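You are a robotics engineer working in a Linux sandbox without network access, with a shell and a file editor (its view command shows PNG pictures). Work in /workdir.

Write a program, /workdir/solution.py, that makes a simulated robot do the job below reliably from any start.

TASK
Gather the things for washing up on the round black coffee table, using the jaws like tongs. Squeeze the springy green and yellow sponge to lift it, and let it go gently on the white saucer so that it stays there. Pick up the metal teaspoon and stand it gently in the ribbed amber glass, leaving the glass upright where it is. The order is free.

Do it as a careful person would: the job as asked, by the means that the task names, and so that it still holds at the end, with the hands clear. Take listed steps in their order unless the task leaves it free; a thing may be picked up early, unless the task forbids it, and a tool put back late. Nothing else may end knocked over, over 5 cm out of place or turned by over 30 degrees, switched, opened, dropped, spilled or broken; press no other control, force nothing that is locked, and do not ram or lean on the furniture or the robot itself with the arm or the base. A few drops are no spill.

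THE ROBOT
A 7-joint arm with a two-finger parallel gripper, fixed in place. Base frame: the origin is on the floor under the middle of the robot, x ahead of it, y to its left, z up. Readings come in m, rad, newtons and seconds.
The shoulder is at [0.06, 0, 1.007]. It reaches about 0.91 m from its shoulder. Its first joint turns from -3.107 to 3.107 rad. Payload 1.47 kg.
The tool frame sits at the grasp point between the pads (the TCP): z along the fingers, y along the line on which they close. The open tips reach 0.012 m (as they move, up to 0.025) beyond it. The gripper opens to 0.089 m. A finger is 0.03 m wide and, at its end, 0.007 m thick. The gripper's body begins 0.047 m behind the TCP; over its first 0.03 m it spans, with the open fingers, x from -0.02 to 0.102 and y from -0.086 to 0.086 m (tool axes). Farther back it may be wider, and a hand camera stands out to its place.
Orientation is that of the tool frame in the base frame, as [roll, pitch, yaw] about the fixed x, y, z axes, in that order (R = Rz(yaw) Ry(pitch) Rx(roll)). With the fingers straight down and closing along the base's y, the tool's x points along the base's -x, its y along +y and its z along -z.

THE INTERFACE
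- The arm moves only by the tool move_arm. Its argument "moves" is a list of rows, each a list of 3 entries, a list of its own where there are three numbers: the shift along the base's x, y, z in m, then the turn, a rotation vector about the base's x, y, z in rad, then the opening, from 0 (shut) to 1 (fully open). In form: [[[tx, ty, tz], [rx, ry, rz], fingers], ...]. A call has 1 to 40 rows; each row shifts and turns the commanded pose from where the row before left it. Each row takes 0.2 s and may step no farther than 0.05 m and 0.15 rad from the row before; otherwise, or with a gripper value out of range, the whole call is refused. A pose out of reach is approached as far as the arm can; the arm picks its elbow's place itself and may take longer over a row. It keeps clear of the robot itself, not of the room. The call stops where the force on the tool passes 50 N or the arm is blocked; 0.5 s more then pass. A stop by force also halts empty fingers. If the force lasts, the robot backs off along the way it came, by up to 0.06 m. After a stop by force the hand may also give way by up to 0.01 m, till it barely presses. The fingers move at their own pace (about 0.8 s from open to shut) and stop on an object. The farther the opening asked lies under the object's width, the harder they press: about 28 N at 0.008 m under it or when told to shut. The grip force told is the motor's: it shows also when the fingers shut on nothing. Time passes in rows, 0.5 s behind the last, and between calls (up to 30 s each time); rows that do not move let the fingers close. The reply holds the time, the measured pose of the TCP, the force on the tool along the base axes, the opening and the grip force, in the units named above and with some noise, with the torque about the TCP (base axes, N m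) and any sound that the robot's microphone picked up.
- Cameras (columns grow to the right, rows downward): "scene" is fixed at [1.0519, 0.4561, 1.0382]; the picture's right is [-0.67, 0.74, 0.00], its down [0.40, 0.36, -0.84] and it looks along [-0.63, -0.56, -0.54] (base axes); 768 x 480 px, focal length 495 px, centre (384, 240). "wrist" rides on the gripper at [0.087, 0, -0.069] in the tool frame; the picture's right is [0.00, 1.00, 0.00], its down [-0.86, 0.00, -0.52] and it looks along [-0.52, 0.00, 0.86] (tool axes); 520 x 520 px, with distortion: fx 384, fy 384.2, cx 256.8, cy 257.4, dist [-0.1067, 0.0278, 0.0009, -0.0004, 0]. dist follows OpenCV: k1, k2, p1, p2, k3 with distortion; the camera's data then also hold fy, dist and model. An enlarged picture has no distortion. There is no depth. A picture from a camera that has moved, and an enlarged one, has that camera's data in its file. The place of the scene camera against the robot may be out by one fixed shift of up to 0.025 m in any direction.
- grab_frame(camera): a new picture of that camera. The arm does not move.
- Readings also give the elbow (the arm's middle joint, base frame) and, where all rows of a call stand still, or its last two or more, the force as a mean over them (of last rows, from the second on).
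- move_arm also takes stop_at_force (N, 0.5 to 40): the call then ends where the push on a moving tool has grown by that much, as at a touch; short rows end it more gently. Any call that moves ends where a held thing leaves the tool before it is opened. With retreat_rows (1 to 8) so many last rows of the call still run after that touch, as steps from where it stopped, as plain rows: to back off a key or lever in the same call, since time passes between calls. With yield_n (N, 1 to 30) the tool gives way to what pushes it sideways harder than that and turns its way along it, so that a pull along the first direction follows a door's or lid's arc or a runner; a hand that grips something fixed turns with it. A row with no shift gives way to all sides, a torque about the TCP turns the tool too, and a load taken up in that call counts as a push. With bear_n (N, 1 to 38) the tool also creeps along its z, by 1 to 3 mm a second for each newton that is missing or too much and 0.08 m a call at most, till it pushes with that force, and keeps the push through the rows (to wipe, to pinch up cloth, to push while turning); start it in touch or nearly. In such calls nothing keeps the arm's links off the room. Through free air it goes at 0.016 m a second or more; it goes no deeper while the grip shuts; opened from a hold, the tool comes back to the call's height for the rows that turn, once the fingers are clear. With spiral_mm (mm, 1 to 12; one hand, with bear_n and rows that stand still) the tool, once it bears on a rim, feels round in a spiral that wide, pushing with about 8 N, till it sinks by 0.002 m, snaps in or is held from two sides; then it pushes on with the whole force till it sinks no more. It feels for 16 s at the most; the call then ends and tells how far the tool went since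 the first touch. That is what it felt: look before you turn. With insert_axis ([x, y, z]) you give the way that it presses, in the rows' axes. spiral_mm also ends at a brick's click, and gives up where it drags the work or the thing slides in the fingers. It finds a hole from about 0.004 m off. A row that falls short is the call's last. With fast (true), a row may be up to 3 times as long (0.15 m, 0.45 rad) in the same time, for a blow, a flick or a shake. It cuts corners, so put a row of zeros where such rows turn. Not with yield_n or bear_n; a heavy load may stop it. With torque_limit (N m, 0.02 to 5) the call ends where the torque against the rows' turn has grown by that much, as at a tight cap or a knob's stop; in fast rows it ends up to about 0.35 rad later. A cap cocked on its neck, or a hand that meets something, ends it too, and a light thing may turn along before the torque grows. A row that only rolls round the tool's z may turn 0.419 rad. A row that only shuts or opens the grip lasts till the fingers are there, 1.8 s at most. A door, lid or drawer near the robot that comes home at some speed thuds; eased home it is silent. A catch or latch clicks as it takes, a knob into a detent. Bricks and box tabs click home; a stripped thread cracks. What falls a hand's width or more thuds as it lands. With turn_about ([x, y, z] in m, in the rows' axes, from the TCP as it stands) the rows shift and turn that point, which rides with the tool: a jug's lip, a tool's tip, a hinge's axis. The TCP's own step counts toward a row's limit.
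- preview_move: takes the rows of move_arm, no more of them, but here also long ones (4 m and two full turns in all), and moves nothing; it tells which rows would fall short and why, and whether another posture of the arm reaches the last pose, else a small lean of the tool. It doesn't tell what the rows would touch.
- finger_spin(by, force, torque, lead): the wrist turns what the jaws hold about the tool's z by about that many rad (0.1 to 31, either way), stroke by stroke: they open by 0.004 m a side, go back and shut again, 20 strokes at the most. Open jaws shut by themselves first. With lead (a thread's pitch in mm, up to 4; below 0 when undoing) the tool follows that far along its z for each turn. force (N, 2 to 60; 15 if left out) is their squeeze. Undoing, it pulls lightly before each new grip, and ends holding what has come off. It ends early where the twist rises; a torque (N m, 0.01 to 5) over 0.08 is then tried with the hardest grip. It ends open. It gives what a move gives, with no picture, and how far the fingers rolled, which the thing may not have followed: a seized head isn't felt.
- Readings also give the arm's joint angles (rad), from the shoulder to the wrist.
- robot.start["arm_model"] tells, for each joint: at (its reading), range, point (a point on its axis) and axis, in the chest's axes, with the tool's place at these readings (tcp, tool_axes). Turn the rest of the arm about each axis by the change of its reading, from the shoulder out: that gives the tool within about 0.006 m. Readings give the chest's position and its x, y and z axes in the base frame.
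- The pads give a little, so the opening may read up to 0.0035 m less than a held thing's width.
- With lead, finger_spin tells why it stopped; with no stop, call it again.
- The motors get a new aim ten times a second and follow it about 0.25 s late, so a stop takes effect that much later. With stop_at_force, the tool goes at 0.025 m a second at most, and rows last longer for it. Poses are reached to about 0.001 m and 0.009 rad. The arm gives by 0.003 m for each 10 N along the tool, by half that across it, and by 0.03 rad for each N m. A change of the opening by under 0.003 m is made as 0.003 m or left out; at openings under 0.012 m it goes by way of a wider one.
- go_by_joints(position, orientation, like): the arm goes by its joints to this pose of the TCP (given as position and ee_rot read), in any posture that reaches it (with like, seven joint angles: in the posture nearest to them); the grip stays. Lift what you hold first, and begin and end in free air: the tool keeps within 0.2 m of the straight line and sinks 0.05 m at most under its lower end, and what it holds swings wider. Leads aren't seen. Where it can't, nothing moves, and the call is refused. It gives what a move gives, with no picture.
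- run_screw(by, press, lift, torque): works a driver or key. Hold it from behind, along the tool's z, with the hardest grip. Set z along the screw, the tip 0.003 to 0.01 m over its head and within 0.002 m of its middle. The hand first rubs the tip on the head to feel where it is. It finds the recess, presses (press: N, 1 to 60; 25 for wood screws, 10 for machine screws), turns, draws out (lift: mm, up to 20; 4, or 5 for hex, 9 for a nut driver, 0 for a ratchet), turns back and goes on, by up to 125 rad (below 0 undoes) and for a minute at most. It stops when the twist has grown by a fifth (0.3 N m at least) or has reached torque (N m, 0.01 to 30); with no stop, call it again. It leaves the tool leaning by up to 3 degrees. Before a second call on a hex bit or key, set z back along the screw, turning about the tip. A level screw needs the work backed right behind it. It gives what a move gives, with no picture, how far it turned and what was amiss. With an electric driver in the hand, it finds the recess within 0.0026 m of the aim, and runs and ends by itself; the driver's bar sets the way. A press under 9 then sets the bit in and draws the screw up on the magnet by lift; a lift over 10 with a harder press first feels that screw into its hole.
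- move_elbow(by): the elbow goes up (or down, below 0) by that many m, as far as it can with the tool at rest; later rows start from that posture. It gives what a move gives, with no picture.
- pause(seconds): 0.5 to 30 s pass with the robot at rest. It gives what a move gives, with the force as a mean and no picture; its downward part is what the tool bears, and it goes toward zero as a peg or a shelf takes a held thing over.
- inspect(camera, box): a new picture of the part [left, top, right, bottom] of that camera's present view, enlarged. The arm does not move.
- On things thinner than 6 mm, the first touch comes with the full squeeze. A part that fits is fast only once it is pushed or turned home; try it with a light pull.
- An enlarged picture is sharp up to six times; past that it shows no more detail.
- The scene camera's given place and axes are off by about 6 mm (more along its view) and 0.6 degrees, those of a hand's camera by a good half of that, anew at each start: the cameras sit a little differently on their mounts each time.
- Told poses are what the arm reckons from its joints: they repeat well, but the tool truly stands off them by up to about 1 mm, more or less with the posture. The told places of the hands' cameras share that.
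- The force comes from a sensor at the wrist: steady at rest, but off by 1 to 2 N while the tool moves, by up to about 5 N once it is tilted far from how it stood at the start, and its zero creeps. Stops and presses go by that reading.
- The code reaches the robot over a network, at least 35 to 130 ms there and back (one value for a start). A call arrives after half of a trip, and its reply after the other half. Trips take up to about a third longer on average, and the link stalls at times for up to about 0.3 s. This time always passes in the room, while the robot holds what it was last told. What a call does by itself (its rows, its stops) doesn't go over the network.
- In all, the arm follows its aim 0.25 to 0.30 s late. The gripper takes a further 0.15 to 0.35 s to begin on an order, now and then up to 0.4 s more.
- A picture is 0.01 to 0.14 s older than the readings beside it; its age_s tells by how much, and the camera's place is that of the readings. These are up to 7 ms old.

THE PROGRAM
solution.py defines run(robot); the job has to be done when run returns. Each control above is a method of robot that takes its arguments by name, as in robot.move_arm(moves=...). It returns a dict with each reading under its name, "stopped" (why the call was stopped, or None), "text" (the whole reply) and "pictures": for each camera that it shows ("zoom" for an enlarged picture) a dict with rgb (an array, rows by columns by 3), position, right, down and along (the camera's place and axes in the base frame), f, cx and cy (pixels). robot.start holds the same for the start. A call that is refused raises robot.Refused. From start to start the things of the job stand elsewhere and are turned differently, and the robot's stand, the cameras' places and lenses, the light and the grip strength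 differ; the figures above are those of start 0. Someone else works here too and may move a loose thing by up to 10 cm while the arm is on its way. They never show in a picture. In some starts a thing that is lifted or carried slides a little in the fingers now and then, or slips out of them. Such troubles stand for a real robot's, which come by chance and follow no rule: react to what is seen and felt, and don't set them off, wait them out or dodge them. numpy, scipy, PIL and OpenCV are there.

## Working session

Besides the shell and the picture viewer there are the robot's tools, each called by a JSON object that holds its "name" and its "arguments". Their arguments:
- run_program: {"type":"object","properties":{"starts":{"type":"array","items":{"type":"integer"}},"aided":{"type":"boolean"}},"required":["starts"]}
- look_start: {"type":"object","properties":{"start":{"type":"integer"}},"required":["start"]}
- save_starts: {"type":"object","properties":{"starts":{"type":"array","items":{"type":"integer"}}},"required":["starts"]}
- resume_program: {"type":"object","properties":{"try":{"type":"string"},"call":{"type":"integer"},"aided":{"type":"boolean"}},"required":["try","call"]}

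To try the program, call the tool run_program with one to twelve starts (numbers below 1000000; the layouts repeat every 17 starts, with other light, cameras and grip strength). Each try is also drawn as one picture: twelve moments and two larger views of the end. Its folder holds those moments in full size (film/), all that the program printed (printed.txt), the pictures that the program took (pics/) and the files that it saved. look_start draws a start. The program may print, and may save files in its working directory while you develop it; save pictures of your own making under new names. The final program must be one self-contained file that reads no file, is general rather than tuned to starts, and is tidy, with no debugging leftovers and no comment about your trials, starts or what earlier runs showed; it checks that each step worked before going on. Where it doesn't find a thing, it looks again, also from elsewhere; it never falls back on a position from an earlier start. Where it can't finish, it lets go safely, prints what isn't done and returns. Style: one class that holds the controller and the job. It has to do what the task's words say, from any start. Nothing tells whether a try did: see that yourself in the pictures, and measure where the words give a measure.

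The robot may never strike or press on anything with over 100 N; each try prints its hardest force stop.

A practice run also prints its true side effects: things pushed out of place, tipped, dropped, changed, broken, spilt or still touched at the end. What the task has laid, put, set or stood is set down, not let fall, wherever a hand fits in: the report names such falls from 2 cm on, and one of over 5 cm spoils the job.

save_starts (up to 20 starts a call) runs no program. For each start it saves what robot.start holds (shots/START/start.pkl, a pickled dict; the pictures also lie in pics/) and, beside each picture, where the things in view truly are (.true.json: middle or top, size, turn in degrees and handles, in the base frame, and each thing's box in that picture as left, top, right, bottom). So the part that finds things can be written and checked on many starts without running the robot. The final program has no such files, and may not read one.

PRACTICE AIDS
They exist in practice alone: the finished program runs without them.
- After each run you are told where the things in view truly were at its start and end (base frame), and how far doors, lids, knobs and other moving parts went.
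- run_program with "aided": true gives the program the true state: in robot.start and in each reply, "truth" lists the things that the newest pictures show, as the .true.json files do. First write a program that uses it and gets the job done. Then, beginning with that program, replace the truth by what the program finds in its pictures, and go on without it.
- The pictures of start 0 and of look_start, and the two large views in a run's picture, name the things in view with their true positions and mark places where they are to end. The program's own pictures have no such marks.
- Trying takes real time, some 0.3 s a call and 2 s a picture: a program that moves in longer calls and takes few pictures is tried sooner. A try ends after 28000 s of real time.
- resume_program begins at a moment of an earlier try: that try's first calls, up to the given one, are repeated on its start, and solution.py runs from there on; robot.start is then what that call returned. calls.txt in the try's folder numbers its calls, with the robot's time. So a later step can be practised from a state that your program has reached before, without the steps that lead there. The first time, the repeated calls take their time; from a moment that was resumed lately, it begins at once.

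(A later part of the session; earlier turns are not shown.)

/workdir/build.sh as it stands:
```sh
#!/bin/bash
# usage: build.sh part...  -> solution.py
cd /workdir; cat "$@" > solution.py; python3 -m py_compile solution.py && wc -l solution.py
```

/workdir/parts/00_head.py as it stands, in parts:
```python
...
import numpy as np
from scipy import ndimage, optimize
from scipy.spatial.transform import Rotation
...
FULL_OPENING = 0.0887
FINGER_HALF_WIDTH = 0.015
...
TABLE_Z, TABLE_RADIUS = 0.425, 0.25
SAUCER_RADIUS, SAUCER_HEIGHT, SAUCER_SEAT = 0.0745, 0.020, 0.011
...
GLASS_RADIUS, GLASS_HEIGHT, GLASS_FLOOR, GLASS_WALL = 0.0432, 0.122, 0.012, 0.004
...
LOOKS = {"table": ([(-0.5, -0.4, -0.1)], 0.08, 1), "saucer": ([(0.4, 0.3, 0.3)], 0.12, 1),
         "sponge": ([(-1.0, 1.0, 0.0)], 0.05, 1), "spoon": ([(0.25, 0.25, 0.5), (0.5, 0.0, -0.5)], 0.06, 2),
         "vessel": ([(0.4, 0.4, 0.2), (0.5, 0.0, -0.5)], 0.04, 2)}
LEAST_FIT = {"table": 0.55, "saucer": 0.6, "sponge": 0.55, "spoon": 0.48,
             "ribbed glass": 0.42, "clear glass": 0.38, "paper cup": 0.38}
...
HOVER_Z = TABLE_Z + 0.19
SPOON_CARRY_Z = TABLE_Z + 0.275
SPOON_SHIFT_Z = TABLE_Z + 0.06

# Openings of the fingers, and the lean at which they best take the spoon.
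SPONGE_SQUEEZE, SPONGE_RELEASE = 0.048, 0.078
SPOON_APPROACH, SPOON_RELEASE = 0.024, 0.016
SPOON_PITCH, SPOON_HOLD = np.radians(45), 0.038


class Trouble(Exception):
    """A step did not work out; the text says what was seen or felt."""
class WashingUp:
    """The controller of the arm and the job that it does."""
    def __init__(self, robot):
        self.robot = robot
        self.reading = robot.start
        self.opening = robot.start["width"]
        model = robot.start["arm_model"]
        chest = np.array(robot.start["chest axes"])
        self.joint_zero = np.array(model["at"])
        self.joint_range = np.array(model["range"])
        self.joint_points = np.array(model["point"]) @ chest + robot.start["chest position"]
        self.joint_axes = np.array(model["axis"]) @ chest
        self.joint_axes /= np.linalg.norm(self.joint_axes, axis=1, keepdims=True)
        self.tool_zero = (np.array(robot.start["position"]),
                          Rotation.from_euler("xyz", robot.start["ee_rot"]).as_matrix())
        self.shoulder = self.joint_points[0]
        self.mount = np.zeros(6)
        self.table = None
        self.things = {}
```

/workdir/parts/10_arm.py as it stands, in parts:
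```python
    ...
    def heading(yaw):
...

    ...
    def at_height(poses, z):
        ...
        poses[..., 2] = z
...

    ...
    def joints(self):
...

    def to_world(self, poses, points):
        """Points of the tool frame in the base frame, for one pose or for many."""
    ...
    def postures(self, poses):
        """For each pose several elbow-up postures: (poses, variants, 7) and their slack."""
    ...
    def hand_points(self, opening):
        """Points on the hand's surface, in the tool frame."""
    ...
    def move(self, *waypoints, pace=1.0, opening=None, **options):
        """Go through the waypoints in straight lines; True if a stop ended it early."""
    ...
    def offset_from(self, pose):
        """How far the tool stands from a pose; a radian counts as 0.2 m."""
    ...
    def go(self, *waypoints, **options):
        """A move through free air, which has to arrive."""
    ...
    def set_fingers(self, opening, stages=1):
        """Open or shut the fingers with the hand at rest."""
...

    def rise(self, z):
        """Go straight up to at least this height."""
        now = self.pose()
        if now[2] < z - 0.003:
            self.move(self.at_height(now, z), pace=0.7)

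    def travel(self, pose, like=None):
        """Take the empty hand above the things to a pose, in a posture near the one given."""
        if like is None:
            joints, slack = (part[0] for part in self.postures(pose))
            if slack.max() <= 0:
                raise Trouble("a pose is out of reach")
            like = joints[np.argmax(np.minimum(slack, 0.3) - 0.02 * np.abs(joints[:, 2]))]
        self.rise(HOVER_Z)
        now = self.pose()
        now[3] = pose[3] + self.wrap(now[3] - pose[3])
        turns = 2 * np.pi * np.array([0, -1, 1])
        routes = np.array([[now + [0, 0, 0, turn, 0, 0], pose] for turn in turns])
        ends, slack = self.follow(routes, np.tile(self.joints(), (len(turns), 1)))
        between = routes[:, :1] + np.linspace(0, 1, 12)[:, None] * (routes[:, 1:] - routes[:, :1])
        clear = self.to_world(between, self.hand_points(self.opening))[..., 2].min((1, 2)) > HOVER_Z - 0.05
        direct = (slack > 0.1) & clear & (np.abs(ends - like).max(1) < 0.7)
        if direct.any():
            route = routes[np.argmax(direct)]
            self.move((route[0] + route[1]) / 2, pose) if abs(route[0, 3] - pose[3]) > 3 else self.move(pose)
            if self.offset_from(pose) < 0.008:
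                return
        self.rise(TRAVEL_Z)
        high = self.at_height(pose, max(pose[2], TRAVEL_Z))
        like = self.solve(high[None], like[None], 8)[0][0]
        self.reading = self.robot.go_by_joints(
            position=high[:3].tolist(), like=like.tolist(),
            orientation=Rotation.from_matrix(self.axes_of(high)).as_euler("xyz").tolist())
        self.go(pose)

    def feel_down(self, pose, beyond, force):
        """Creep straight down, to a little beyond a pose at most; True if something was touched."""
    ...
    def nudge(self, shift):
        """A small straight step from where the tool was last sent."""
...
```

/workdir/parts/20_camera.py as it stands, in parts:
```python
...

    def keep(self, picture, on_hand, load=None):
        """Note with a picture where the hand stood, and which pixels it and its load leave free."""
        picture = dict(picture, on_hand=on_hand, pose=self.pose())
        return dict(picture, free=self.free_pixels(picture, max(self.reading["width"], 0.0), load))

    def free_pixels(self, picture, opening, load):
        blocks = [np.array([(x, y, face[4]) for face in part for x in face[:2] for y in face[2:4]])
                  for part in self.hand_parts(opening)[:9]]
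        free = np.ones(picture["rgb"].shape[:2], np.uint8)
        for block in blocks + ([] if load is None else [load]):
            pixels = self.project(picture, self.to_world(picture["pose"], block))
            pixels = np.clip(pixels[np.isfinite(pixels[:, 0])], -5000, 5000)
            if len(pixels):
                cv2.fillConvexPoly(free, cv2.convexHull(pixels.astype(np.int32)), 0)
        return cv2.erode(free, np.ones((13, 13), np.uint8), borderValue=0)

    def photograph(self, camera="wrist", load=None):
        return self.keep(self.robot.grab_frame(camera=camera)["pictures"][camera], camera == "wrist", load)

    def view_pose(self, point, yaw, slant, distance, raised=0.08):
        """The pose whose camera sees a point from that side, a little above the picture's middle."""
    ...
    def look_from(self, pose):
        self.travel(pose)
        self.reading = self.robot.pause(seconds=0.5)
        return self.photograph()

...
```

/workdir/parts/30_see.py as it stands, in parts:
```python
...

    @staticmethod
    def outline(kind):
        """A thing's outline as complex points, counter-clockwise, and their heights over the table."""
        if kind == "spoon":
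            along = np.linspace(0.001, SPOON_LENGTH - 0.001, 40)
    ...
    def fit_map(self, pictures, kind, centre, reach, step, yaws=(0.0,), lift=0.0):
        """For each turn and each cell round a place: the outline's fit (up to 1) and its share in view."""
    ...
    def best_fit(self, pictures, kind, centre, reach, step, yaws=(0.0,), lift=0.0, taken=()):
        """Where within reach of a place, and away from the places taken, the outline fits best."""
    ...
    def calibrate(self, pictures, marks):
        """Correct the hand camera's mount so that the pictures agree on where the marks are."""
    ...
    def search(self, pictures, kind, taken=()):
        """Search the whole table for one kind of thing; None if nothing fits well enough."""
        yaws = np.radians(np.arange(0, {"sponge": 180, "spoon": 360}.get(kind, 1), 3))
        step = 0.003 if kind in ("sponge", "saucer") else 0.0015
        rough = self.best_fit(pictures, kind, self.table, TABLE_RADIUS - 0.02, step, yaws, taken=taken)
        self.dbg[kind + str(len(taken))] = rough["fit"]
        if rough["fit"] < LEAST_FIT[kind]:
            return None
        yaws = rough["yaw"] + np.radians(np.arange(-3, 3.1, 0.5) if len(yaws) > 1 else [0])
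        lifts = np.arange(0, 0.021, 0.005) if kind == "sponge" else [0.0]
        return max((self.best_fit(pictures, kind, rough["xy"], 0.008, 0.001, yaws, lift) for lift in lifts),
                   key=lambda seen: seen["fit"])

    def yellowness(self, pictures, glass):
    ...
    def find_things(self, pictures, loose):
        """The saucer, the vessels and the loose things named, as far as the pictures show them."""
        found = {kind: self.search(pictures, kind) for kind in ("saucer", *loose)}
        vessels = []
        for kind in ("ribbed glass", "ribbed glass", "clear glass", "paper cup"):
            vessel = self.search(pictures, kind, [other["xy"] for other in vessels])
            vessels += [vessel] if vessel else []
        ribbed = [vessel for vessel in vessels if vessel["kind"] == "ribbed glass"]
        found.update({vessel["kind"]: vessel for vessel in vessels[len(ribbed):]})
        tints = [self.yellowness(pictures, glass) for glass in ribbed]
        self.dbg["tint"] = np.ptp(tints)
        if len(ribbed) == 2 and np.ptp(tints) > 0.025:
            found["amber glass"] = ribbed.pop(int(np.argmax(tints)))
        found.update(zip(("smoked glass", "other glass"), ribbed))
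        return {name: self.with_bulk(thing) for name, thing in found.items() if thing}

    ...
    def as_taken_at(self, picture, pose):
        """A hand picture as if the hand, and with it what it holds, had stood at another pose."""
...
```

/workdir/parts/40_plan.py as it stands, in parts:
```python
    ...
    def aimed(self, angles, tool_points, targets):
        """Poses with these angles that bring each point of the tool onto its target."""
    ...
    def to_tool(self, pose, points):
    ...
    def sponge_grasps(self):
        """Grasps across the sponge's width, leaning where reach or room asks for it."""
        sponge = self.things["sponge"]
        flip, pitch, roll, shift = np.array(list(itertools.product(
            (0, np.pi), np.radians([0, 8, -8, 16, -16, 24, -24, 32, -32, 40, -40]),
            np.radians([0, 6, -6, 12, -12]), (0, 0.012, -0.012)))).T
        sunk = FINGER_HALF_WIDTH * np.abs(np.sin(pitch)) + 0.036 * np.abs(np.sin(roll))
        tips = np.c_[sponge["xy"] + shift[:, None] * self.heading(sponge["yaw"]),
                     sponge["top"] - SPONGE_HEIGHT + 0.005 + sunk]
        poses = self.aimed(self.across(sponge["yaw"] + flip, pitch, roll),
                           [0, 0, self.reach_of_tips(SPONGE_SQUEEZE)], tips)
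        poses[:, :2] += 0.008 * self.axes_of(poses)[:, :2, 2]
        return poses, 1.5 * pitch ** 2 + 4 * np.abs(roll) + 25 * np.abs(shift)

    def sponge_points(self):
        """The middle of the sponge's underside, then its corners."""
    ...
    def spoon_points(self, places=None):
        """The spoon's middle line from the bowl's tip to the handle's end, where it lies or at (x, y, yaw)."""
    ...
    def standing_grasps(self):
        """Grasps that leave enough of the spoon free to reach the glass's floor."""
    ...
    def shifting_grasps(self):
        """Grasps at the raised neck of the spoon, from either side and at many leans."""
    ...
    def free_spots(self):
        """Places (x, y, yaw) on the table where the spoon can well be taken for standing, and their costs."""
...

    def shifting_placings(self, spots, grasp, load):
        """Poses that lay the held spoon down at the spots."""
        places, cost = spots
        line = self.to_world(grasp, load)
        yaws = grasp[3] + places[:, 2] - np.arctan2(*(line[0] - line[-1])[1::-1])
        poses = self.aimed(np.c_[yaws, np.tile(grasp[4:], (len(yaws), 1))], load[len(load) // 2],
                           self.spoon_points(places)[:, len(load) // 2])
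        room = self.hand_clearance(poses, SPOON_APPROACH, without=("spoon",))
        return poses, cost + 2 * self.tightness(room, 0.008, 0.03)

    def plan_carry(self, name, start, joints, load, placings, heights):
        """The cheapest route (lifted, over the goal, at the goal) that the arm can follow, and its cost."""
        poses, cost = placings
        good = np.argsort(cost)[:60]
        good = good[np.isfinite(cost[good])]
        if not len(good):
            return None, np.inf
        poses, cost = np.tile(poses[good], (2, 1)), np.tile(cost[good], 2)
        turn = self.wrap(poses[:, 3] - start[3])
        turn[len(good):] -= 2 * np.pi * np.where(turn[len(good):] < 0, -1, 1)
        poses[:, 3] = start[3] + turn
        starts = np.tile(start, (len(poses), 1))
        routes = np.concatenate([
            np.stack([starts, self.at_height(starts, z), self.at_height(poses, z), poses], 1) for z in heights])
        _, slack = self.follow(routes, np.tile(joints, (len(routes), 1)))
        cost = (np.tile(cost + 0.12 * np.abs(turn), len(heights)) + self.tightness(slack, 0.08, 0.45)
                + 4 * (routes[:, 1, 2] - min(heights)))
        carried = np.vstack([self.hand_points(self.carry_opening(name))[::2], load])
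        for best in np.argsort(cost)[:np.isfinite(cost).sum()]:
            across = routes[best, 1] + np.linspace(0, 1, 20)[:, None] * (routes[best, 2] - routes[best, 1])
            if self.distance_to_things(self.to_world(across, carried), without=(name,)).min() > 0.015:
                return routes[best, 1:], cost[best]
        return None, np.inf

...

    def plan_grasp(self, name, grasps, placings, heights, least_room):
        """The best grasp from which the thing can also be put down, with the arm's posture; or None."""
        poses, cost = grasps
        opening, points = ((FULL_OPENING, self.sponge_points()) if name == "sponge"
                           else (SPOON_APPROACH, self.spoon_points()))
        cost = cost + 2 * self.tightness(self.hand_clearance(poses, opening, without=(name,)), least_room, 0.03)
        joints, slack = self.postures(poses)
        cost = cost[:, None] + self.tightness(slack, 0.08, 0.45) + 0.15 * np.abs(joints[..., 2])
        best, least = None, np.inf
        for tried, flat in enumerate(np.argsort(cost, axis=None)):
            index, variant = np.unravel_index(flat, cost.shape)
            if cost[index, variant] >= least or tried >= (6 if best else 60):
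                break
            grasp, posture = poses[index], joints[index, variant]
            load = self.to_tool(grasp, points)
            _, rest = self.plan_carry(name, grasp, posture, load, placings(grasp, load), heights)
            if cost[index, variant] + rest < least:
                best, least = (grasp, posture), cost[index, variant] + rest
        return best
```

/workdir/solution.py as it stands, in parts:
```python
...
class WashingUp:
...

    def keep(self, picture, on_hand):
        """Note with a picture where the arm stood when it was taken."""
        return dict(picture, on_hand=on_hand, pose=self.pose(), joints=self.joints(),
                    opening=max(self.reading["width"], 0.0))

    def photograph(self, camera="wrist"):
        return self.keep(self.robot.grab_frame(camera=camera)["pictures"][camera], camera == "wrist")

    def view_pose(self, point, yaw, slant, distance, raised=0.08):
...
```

```bash
cd /workdir && python3 - <<'E'
import re
def sub(path,old,new,count=1):
    s=open(path).read(); assert old in s,(path,old); open(path,'w').write(s.replace(old,new,count))
H,A,C,S,P='parts/00_head.py','parts/10_arm.py','parts/20_camera.py','parts/30_see.py','parts/40_plan.py'
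sub(H,'from scipy import ndimage, optimize','from scipy import ndimage, optimize')
sub(H,'SPOON_SHIFT_Z = TABLE_Z + 0.06\n','LOW_CARRY_Z = TABLE_Z + 0.07\n')
sub(H,'"sponge": ([(-1.0, 1.0, 0.0)], 0.05, 1)','"sponge": ([(-1.0, 1.0, 0.0)], 0.035, 1)')
sub(H,'"spoon": 0.48,','"spoon": 0.5, "standing handle": 0.35,')
sub(H,'''SPONGE_SQUEEZE, SPONGE_RELEASE = 0.048, 0.078
SPOON_APPROACH, SPOON_RELEASE = 0.024, 0.016
SPOON_PITCH, SPOON_HOLD = np.radians(45), 0.038
''','''SPONGE_APPROACHES, SPONGE_SQUEEZE, SPONGE_RELEASE = (FULL_OPENING, 0.073), 0.048, 0.078
SPOON_APPROACH, SPOON_RELEASE = 0.024, 0.016
SPOON_PITCH, SPOON_HOLD = np.radians(45), 0.038

ROUNDS, MOST_FAILURES = 16, 6
UNDONE = {"sponge": "the sponge has not been laid on the saucer",
          "spoon": "the teaspoon has not been stood in the amber glass"}
''')
sub(H,'''        self.things = {}
''','''        self.things = {}
        self.spots = None
        self.held = None
        self.placed = set()
        self.doubted = {}
''')
sub(A,'''            route = routes[np.argmax(direct)]
            self.move((route[0] + route[1]) / 2, pose) if abs(route[0, 3] - pose[3]) > 3 else self.move(pose)
            if self.offset_from(pose) < 0.008:
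''','''            route = routes[np.argmax(direct)]
            halfway = [route.mean(0)] if abs(route[0, 3] - pose[3]) > 3 else []
            if self.move(*halfway, pose):
                raise Trouble(f"the arm was stopped ({self.reading['stopped']})")
            if self.offset_from(pose) < 0.008:
''')
sub(A,'Take the empty hand above','Take the hand above')
sub(C,'def keep(self, picture, on_hand, load=None):','def keep(self, picture, on_hand):')
sub(C,'max(self.reading["width"], 0.0), load))','max(self.reading["width"], 0.0)))')
sub(C,'def free_pixels(self, picture, opening, load):','def free_pixels(self, picture, opening):')
sub(C,'([] if load is None else [load])','([self.held["load"]] if self.held else [])')
sub(C,'''def photograph(self, camera="wrist", load=None):
        return self.keep(self.robot.grab_frame(camera=camera)["pictures"][camera], camera == "wrist", load)''','''def photograph(self, camera="wrist"):
        self.reading = self.robot.pause(seconds=0.5)
        return self.keep(self.robot.grab_frame(camera=camera)["pictures"][camera], camera == "wrist")''')
sub(C,'''        self.travel(pose)
        self.reading = self.robot.pause(seconds=0.5)
''','''        self.travel(pose)
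''')
sub(S,'''        self.dbg[kind + str(len(taken))] = rough["fit"]
''','')
sub(S,'''        self.dbg["tint"] = np.ptp(tints)
''','')
sub(S,'''        lifts = np.arange(0, 0.021, 0.005) if kind == "sponge" else [0.0]
        return max((self.best_fit(pictures, kind, rough["xy"], 0.008, 0.001, yaws, lift) for lift in lifts),
                   key=lambda seen: seen["fit"])
''','''        return self.best_fit(pictures, kind, rough["xy"], 0.008, 0.001, yaws)
''')
sub(S,'''        vessels = []
''','''        saucer, sponge = found["saucer"], found.get("sponge")
        if saucer and sponge and np.linalg.norm(saucer["xy"] - sponge["xy"]) < SAUCER_RADIUS + 0.025:
            found["sponge"] = max((self.best_fit(pictures, "sponge", sponge["xy"], 0.015, 0.001, [sponge["yaw"]], lift)
                                   for lift in SAUCER_SEAT + np.array([0, 0.005, 0.01])), key=lambda seen: seen["fit"])
        vessels = []
''')
s=open(S).read()
s+='''
    def held_spoon(self, picture):
        """The spoon's middle line in the tool frame, after any slide or pivot between the pads."""
        spoon, grasp, pad = self.things["spoon"], self.held["grasp"], np.array([0, 0, 0.015])
        pivots = np.radians(np.arange(-30, 31, 3))
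        poses = self.aimed(grasp[3:] + pivots[:, None] * [0, 1, 0], pad, self.to_world(grasp, pad[None]))
        yaws = spoon["yaw"] + np.radians(np.arange(-6, 7, 1.5))
        fits = [self.best_fit([self.as_taken_at(picture, pose)], "spoon", spoon["xy"], 0.025, 0.0007, yaws)
                for pose in poses]
        best = np.argmax([seen["fit"] for seen in fits] - 0.15 * np.abs(pivots))
        if fits[best]["fit"] < LEAST_FIT["spoon"]:
            raise Trouble("the spoon does not show where the fingers should hold it")
        return self.to_tool(poses[best], self.spoon_points(np.r_[fits[best]["xy"], fits[best]["yaw"]]))

    def moved_things(self, picture, target):
        """The things that a close picture should show at their known places, and does not."""
        moved = []
        for name, thing in self.things.items():
            sight = np.r_[thing["xy"], thing["top"]] - picture["position"]
            steep = np.hypot(*sight[:2]) < -sight[2] * (2.5 if name == target else 0.9)
            settled = np.linalg.norm(self.doubted.get(name, np.inf) - thing["xy"]) < 0.004
            if not steep or settled or (self.held and name == self.held["name"]):
                continue
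            here, round_about = (
                self.best_fit([picture], thing["kind"], thing["xy"], reach, 0.001, [thing["yaw"]], thing["lift"])
                for reach in (0.008, 0.11))
            if here["shown"] > 0.5 and (here["fit"] < 0.3 or round_about["fit"] > here["fit"] + 0.15):
                moved.append(name)
        return moved
'''
open(S,'w').write(s)
sub(P,'''        flip, pitch, roll, shift = np.array(list(itertools.product(
            (0, np.pi), np.radians([0, 8, -8, 16, -16, 24, -24, 32, -32, 40, -40]),
            np.radians([0, 6, -6, 12, -12]), (0, 0.012, -0.012)))).T
        sunk = FINGER_HALF_WIDTH * np.abs(np.sin(pitch)) + 0.036 * np.abs(np.sin(roll))''','''        flip, pitch, roll, shift, raised = np.array(list(itertools.product(
            (0, np.pi), np.radians([0, 8, -8, 16, -16, 24, -24, 32, -32, 40, -40]),
            np.radians([0, 6, -6, 12, -12]), (0, 0.012, -0.012), (0, 0.009) if sponge["lift"] else (0,)))).T
        sunk = raised + FINGER_HALF_WIDTH * np.abs(np.sin(pitch)) + 0.036 * np.abs(np.sin(roll))''')
sub(P,'''    def shifting_placings(self, spots, grasp, load):
        """Poses that lay the held spoon down at the spots."""
        places, cost = spots
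''','''    def shifting_placings(self, grasp, load):
        """Poses that lay the held spoon down at the free spots."""
        self.spots = self.spots or self.free_spots()
        places, cost = self.spots
''')
sub(P,'"""The cheapest route (lifted, over the goal, at the goal) that the arm can follow, and its cost."""',
 '''"""The cheapest route that the arm can follow, and its cost.

        Its poses are: lifted, over the goal with the hand as upright as the load allows, ready to go
        down, and at the goal.
        """''')
sub(P,'''        routes = np.concatenate([
            np.stack([starts, self.at_height(starts, z), self.at_height(poses, z), poses], 1) for z in heights])
''','''        over = poses.copy()
        over[:, 4] = np.median([starts[:, 4], poses[:, 4], np.zeros(len(poses))], axis=0)
        routes = np.concatenate([np.stack([starts, self.at_height(starts, z), self.at_height(over, z),
                                           self.at_height(poses, min(heights)), poses], 1) for z in heights])
''')
sub(P,'''    def plan_grasp(self, name, grasps, placings, heights, least_room):''','''    def plan_grasp(self, name, grasps, opening, least_room, placings, heights):''')
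sub(P,'''        opening, points = ((FULL_OPENING, self.sponge_points()) if name == "sponge"
                           else (SPOON_APPROACH, self.spoon_points()))
''','''        points = self.points_of(name)
''')
sub(P,'''    @staticmethod
    def carry_opening(name):
        return SPONGE_SQUEEZE if name == "sponge" else SPOON_RELEASE
''','''    def points_of(self, name):
        return self.sponge_points() if name == "sponge" else self.spoon_points()
''')
sub(P,'self.hand_points(self.carry_opening(name))[::2]','self.hand_points(SPONGE_SQUEEZE if name == "sponge" else 0.01)[::2]')
E
cat > parts/50_job.py <<'E'

    # ---------------------------------------------------------------- looking round

    def views(self):
        """Pictures of the table from one side after another, past whatever the hand holds."""
        centre = np.r_[self.table, TABLE_Z + 0.035]
        raised = 0.35 if self.held and self.held["name"] == "sponge" else 0.08
        for slant, sides in ((0.3, (150, 30, -90, -150, -30, 90)), (0.15, (120, 0, -120)), (0.45, (-160, -60, 60))):
            for side in np.radians(sides):
                pose = self.view_pose(centre, self.bearing(centre) + side, slant, 0.49, raised)
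                if self.postures(pose)[1].max() > 0.08:
                    yield self.look_from(pose)

    def wide_views(self):
        """Pictures in which to seek the table: the scene camera's, then the hand's round the robot."""
        yield self.photograph("scene")
        for bearing in np.radians([0, 45, 90, -45, -90]):
            point = np.r_[self.shoulder[:2] + 0.58 * self.heading(bearing), TABLE_Z]
            yield self.look_from(self.view_pose(point, bearing + np.pi, 0.15, 0.62))

    def find_table(self):
        """Find the round table with the saucer on it, and tune the hand camera; gives the pictures taken."""
        step = 0.005
        for picture in self.wide_views():
            rim, saucer = (self.fit_map([picture], kind, self.shoulder[:2], 0.85, step)[0][0]
                           for kind in ("table", "saucer"))
            score = rim + ndimage.maximum_filter(saucer, round(1.5 * TABLE_RADIUS / step))
            cell = np.unravel_index(np.argmax(score), score.shape)
            if rim[cell] < 0.45:
                continue
            self.table = self.shoulder[:2] + step * (np.array(cell[::-1]) - len(rim) // 2)
            pictures = list(itertools.islice(self.views(), 6))
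            table = pictures and self.best_fit(pictures, "table", self.table, 0.08, 0.004)
            if table and table["fit"] > LEAST_FIT["table"]:
                self.table = table["xy"]
                marks = [self.search(pictures, kind) for kind in ("saucer", "sponge")]
                self.calibrate(pictures, [mark for mark in marks if mark] or [table])
                return pictures
            self.table = None
        raise Trouble("the table is not to be seen")

    def survey(self):
        """Find the things from three sides at least, and from more while one is missing."""
        pictures = self.find_table() if self.table is None else []
        away = {self.held["name"]} if self.held else set()
        loose = {"sponge", "spoon"} - away - (self.placed & {"spoon"})
        views = self.views()
        for first in (True, False, False, False):
            if not (first and pictures):
                pictures += itertools.islice(views, 3)
            if not pictures:
                raise Trouble("no view of the table is within reach")
            found = self.find_things(pictures[-6:], loose)
            if found.keys() >= loose | {"saucer", "amber glass", "smoked glass", "clear glass", "paper cup"}:
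                break
        self.things = {**{name: self.things[name] for name in away}, **found}
        self.spots = None
        if "spoon" in self.placed and "amber glass" in found:
            found["amber glass"]["radius"] += 0.008
            found["amber glass"]["top"] += 0.025

    def unmoved(self, picture, target):
        """Whether a close picture bears the survey out. What a second survey confirms is not doubted again."""
        moved = self.moved_things(picture, target)
        for name in moved:
            print(f"The {name} does not show where it was; looking round again.")
            self.doubted[name] = self.things[name]["xy"]
        return not moved

    def sponge_rests(self):
        return ({"sponge", "saucer"} <= self.things.keys()
                and np.linalg.norm(self.things["sponge"]["xy"] - self.things["saucer"]["xy"]) < 0.025)

    def spoon_stands(self):
        """Look down into the amber glass for the handle that leans on its rim."""
        if "amber glass" not in self.things:
            return False
        rim = np.r_[self.things["amber glass"]["xy"], TABLE_Z + GLASS_HEIGHT]
        yaws = self.pose()[3] + np.radians([0, 45, -45, 90, -90, 135, -135, 180])
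        poses = np.array([self.view_pose(rim, yaw, 0.0, distance) for distance in (0.25, 0.32) for yaw in yaws])
        for pose in poses[self.postures(poses)[1].max(1) > 0.1][:3]:
            picture = self.look_from(pose)
            glass = self.best_fit([picture], "ribbed glass", rim[:2], 0.02, 0.0007)
            handle = self.best_fit([picture], "standing handle", glass["xy"], 0.005, 0.0005,
                                   np.radians(np.arange(0, 360, 2)))
            if all(seen["fit"] > LEAST_FIT[seen["kind"]] for seen in (glass, handle)):
                return True
        return False

    # ---------------------------------------------------------------- handling

    def grips(self, name):
        """Whether the fingers feel the thing: the sponge's spring, or the width of the spoon's handle."""
        squeezed = self.reading["gripper_force"] > 1.5
        return squeezed and (0.035 < self.reading["width"] < 0.066 if name == "sponge"
                             else 0.004 < self.reading["width"] < 0.012)

    def take(self, name, grasp, posture, opening):
        """Come down on a thing, watching it on the way, grip it and lift it a little."""
        self.set_fingers(opening)
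        self.travel(self.at_height(grasp, HOVER_Z), posture)
        for height in (0.035, 0.004):
            if not self.unmoved(self.photograph(), name):
                raise Trouble(f"the way to the {name} has to be planned anew")
            self.go(self.at_height(grasp, grasp[2] + height), pace=0.5, stop_at_force=4)
        touched = self.feel_down(grasp, 0.0 if name == "sponge" else 0.004, 2.5)
        if touched:
            self.nudge([0, 0, 0.0005])
        self.set_fingers(*((SPONGE_SQUEEZE, 4) if name == "sponge" else (0.0,)))
        grasp = self.pose()
        self.held = dict(name=name, grasp=grasp, posture=self.joints(), opening=opening,
                         load=self.to_tool(grasp, self.points_of(name)))
        if self.grips(name):
            self.go(self.at_height(grasp, grasp[2] + 0.025), pace=0.3)
        if not self.grips(name):
            raise Trouble(f"the fingers have no good hold of the {name}")

    def carry(self, goal, placings, heights):
        """Bring the held thing to just over its goal, following a goal or a load that has moved."""
        held = self.held
        for _ in range(5):
            route, _ = self.plan_carry(held["name"], self.pose(), self.joints(), held["load"],
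                                       placings(held["grasp"], held["load"]), heights)
            if route is None:
                break
            lifted, over, ready, placing = route
            self.go(lifted, over, pace=0.6)
            picture = self.photograph()
            in_place = self.unmoved(picture, goal)
            if in_place and self.offset_from(ready) > 0.008:
                self.go(ready, pace=0.5)
                picture = self.photograph()
                in_place = self.unmoved(picture, goal)
            if not self.grips(held["name"]):
                raise Trouble(f"the {held['name']} has slipped")
            if not in_place:
                self.rise(SPOON_CARRY_Z)
                self.survey()
                self.require(goal)
                self.travel(np.r_[self.table, SPOON_CARRY_Z, self.pose()[3], held["grasp"][4:]])
                heights = [height for height in heights if height > LOW_CARRY_Z]
                continue
            if goal == "amber glass":
                load = self.held_spoon(picture)
                if np.linalg.norm(load[0] - held["load"][0]) > 0.012:
                    held["load"] = load
                    continue
            return placing
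        raise Trouble(f"there is no safe way to bring the {held['name']} to its place")

    def set_down(self, placing):
        """Lower the held thing until it is felt to rest."""
        near = self.at_height(placing, placing[2] + 0.02)
        if self.pose()[2] > near[2] + 0.02:
            self.go(near, pace=0.5, stop_at_force=3)
        self.feel_down(placing, 0.008, 1.5)
        if not self.grips(self.held["name"]):
            raise Trouble(f"the {self.held['name']} has slipped")

    def release(self, opening):
        """Open the fingers slowly and draw them straight up."""
        self.held = None
        self.set_fingers(opening, 3)
        self.rise(min(self.pose()[2] + 0.04, HOVER_Z), pace=0.3)
        self.rise(HOVER_Z)

    def let_go(self):
        """After trouble: put a thing that is still held back where it was, and get clear of the table."""
        held = self.held
        if held:
            self.reading = self.robot.pause(seconds=0.5)
            grasp = held["grasp"]
            if self.grips(held["name"]):
                if self.offset_from(self.at_height(grasp, self.pose()[2])) > 0.008:
                    self.rise(SPOON_CARRY_Z)
                    self.travel(self.at_height(grasp, SPOON_CARRY_Z), held["posture"])
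                self.move(self.at_height(grasp, grasp[2] - 0.002), pace=0.3, stop_at_force=3)
            self.release(SPONGE_RELEASE if held["name"] == "sponge" else SPOON_RELEASE)
        self.rise(HOVER_Z)
        self.set_fingers(FULL_OPENING)

    def require(self, *names):
        for name in names:
            if name and name not in self.things:
                raise Trouble(f"the {name} is not to be seen")

    def transfer(self, name, grasps, opening, least_room, goal, placings, heights):
        """Take a thing and set it down at its goal; False if no such move can be planned."""
        plan = self.plan_grasp(name, grasps, opening, least_room, placings, heights)
        if plan is None:
            return False
        self.take(name, *plan, opening)
        placing = self.carry(goal, placings, heights)
        self.set_down(placing)
        self.release(SPONGE_RELEASE if name == "sponge" else SPOON_RELEASE)
        return True

    # ---------------------------------------------------------------- the job

    def lay_sponge(self):
        self.require("sponge", "saucer")
        if not any(self.transfer("sponge", self.sponge_grasps(), opening, 0.003, "saucer",
                                 self.sponge_placings, [LOW_CARRY_Z, HOVER_Z]) for opening in SPONGE_APPROACHES):
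            raise Trouble("there is no room to take the sponge")
        self.placed.add("sponge")

    def stand_spoon(self):
        """Stand the spoon in the glass, or first lay it where the hand has room to take it for that."""
        self.require("spoon", "amber glass")
        if self.transfer("spoon", self.standing_grasps(), SPOON_APPROACH, 0.012, "amber glass",
                         self.standing_placings, [SPOON_CARRY_Z]):
            self.placed.add("spoon")
        elif not self.transfer("spoon", self.shifting_grasps(), SPOON_APPROACH, 0.003, None,
                               self.shifting_placings, [LOW_CARRY_Z, HOVER_Z]):
            raise Trouble("there is no room to take the spoon")

    def take_stock(self):
        """Look the table over, and strike what was put in its place but is not seen there."""
        self.survey()
        if "sponge" in self.placed and not self.sponge_rests():
            self.placed.remove("sponge")
        if "spoon" in self.placed and not self.spoon_stands():
            self.placed.remove("spoon")
            self.survey()

    def work(self):
        steps = {"sponge": self.lay_sponge, "spoon": self.stand_spoon}
        failures = dict.fromkeys(steps, 0)
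        for rounds_left in range(ROUNDS, -1, -1):
            name = None
            try:
                self.let_go()
                self.take_stock()
                open_steps = [name for name in steps if name not in self.placed and failures[name] < MOST_FAILURES]
                if not open_steps or not rounds_left:
                    break
                name = min(open_steps, key=failures.get)
                steps[name]()
            except (Trouble, self.robot.Refused) as trouble:
                print(f"Trouble: {trouble}.")
                if name:
                    failures[name] += 1
        for name in steps:
            print(f"The {name} is in its place." if name in self.placed else f"Not done: {UNDONE[name]}.")


def run(robot):
    WashingUp(robot).work()
E
python3 - <<'E'
s=open('/workdir/parts/10_arm.py').read()
s=s.replace('def rise(self, z):','def rise(self, z, pace=0.7):').replace('self.move(self.at_height(now, z), pace=0.7)','self.move(self.at_height(now, z), pace=pace)')
open('/workdir/parts/10_arm.py','w').write(s)
E
cat > parts/x_spy.py <<'E'


# ---- development harness
LOG=[]
class Spy:
    def __init__(self,robot):
        self.r=robot; self.start=robot.start; self.Refused=robot.Refused; self.T={t['name']:t for t in robot.start.get('truth',[])}; self.n=0; self.last=robot.start
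    def __getattr__(self,k):
        def f(**a):
            r=getattr(self.r,k)(**a); self.n+=1
            for t in r.get('truth',[]):
                o=self.T.get(t['name'])
                if o and np.linalg.norm(np.subtract(o['centre'],t['centre']))>0.004 and (self.last['gripper_force']<1 and r.get('gripper_force',0)<1 or t['name'] not in ('sponge','teaspoon')):
                    print('!! MOVED',t['name'],o['centre'],'->',t['centre'],'call',self.n,k,'tcp',self.last['position'],'->',r.get('position'))
                self.T[t['name']]=t
            if 'position' in r:
                self.last=r
                LOG.append(f"  {self.n} {k} t {r['t']} p {r['position']} F {r['wrist_force']} w {r['width']} gf {r['gripper_force']} {str(r['stopped'] or '')[:70]}")
            if r['stopped'] and 'as much as' not in r['stopped']: print('!! STOP',self.n,r['stopped'][:60])
            if 'sound' in r['text'].lower() or 'thud' in r['text']: print('!! SOUND',self.n,[l for l in r['text'].split('\n') if 'sound' in l.lower() or 'thud' in l])
            return r
        return f

def run(robot):
    import pickle,traceback
    np.set_printoptions(suppress=True,precision=4,linewidth=200)
    w=WashingUp(Spy(robot)); pics=[]
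    def wrap(name,after):
        f=getattr(w,name)
        def g(*a,**k):
            r=f(*a,**k); after(r,*a,**k); return r
        setattr(w,name,g)
    def photo(r,*a,**k):
        pics.append(dict(r,truth=dict(w.robot.T),call=w.robot.n,held=w.held and dict(w.held),things={k:dict(v) for k,v in w.things.items()},mount=w.mount,table=w.table)); LOG.append(f'picture {len(pics)-1}')
    wrap('photograph',photo)
    wrap('find_things',lambda r,p,l:LOG.append(f'found in {len(p)}: '+'; '.join(f"{k} {v['xy']} {np.degrees(v['yaw']):.0f} {v['fit']:.2f}" for k,v in r.items())))
    wrap('plan_grasp',lambda r,n,g,o,l,p,h:LOG.append(f"plan {n} {p.__name__} {r and (r[0][:3],np.degrees(r[0][3:]).round())}"))
    wrap('held_spoon',lambda r,p:LOG.append(f"held tip shift {1000*(r[0]-w.held['load'][0])}"))
    wrap('carry',lambda r,*a:LOG.append(f"placing {r[:3]} {np.degrees(r[3:]).round()}"))
    wrap('set_down',lambda r,p:LOG.append(f"touch dz {w.pose()[2]-p[2]:.4f}"))
    wrap('calibrate',lambda r,*a:LOG.append(f"mount {1000*w.mount} table {w.table}"))
    def fit(r,p,kind,c,reach,step,*a,**k):
        if len(p)==1 and (reach in (0.008,0.11) or kind=='standing handle'): LOG.append(f"    check {kind} {reach} off {(1000*(r['xy']-c)).round(1)} fit {r['fit']:.2f} shown {r['shown']:.2f}")
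    wrap('best_fit',fit)
    try: w.work()
    except Exception: print(traceback.format_exc()[-700:])
    pickle.dump(dict(log=pics,start={k:v for k,v in robot.start.items() if k!='pictures'}),open('data.pkl','wb'))
    open('log.txt','w').write('\n'.join(LOG)+'\n')
E
cat > mk.sh <<'E'
#!/bin/bash
# mk.sh [dev]
cd /workdir; P="parts/00_head.py parts/10_arm.py parts/20_camera.py parts/30_see.py parts/40_plan.py parts/50_job.py"
[ "$1" = dev ] && P="$P parts/x_spy.py"
./build.sh $P
E
chmod +x mk.sh; ./mk.sh dev; python3 -m pyflakes solution.py 2>&1 | head; df -h /workdir | tail -1
```

```text
1077 solution.py
python3.13: No module named pyflakes
/dev/vda        252G  2.0G   80G   3% /
```

{"name": "run_program", "arguments": {"starts": [11,14], "aided": true}}

```text
start 11: the program ran to its end; ended at 302 s after 159 calls; force stops 0; side effects: none; picture: runs/009_start11/film.png
truly, at the start (base frame, m): sponge middle [0.618, 0.371, 0.441]; saucer middle [0.466, 0.298, 0.435], turned 45.0 degrees; teaspoon middle [0.547, 0.12, 0.432], turned 44.0 degrees; used amber glass middle [0.588, 0.006, 0.486], turned -165.0 degrees; used clear glass middle [0.46, 0.143, 0.484], turned 45.0 degrees
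truly, at the end (base frame, m): sponge middle [0.466, 0.299, 0.452]; saucer middle [0.466, 0.298, 0.435], turned 45.0 degrees; teaspoon middle [0.578, 0.023, 0.502], turned -62.0 degrees; used amber glass middle [0.588, 0.006, 0.486], turned -165.0 degrees; used clear glass middle [0.46, 0.143, 0.484], turned 45.0 degrees; used paper cup middle [0.727, 0.189, 0.464], turned 165.0 degrees; used smoked glass middle [0.73, 0.29, 0.486], turned 45.0 degrees; round coffee table middle [0.595, 0.197, 0.212], turned 45.0 degrees
Trouble: the fingers have no good hold of the spoon.
The sponge is in its place.
The spoon is in its place.

start 14: the program ran to its end; ended at 347 s after 191 calls; force stops 0; side effects: none; picture: runs/009_start14/film.png
truly, at the start (base frame, m): sponge middle [0.636, 0.412, 0.441]; saucer middle [0.499, 0.344, 0.435], turned 45.0 degrees; teaspoon middle [0.613, 0.204, 0.432], turned -132.0 degrees; used amber glass middle [0.598, 0.059, 0.486], turned -77.0 degrees; used clear glass middle [0.493, 0.189, 0.484], turned 45.0 degrees; used paper cup middle [0.76, 0.235, 0.464], turned 165.0 degrees; used smoked glass middle [0.763, 0.336, 0.486], turned 45.0 degrees
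truly, at the end (base frame, m): sponge middle [0.501, 0.345, 0.452]; saucer middle [0.499, 0.344, 0.435], turned 45.0 degrees; teaspoon middle [0.582, 0.076, 0.504], turned -39.0 degrees; used amber glass middle [0.598, 0.059, 0.486], turned -77.0 degrees; used clear glass middle [0.493, 0.189, 0.484], turned 45.0 degrees; used paper cup middle [0.76, 0.235, 0.464], turned 165.0 degrees; used smoked glass middle [0.763, 0.336, 0.486], turned 45.0 degrees; round coffee table middle [0.628, 0.243, 0.212], turned 45.0 degrees
!! STOP 70 stopped in row 7: the held thing left the tool; the commande
Trouble: the arm was stopped (stopped in row 7: the held thing left the tool; the commanded pose is now the measured one).
Trouble: the fingers have no good hold of the spoon.
The sponge is in its place.
The spoon is in its place.
```

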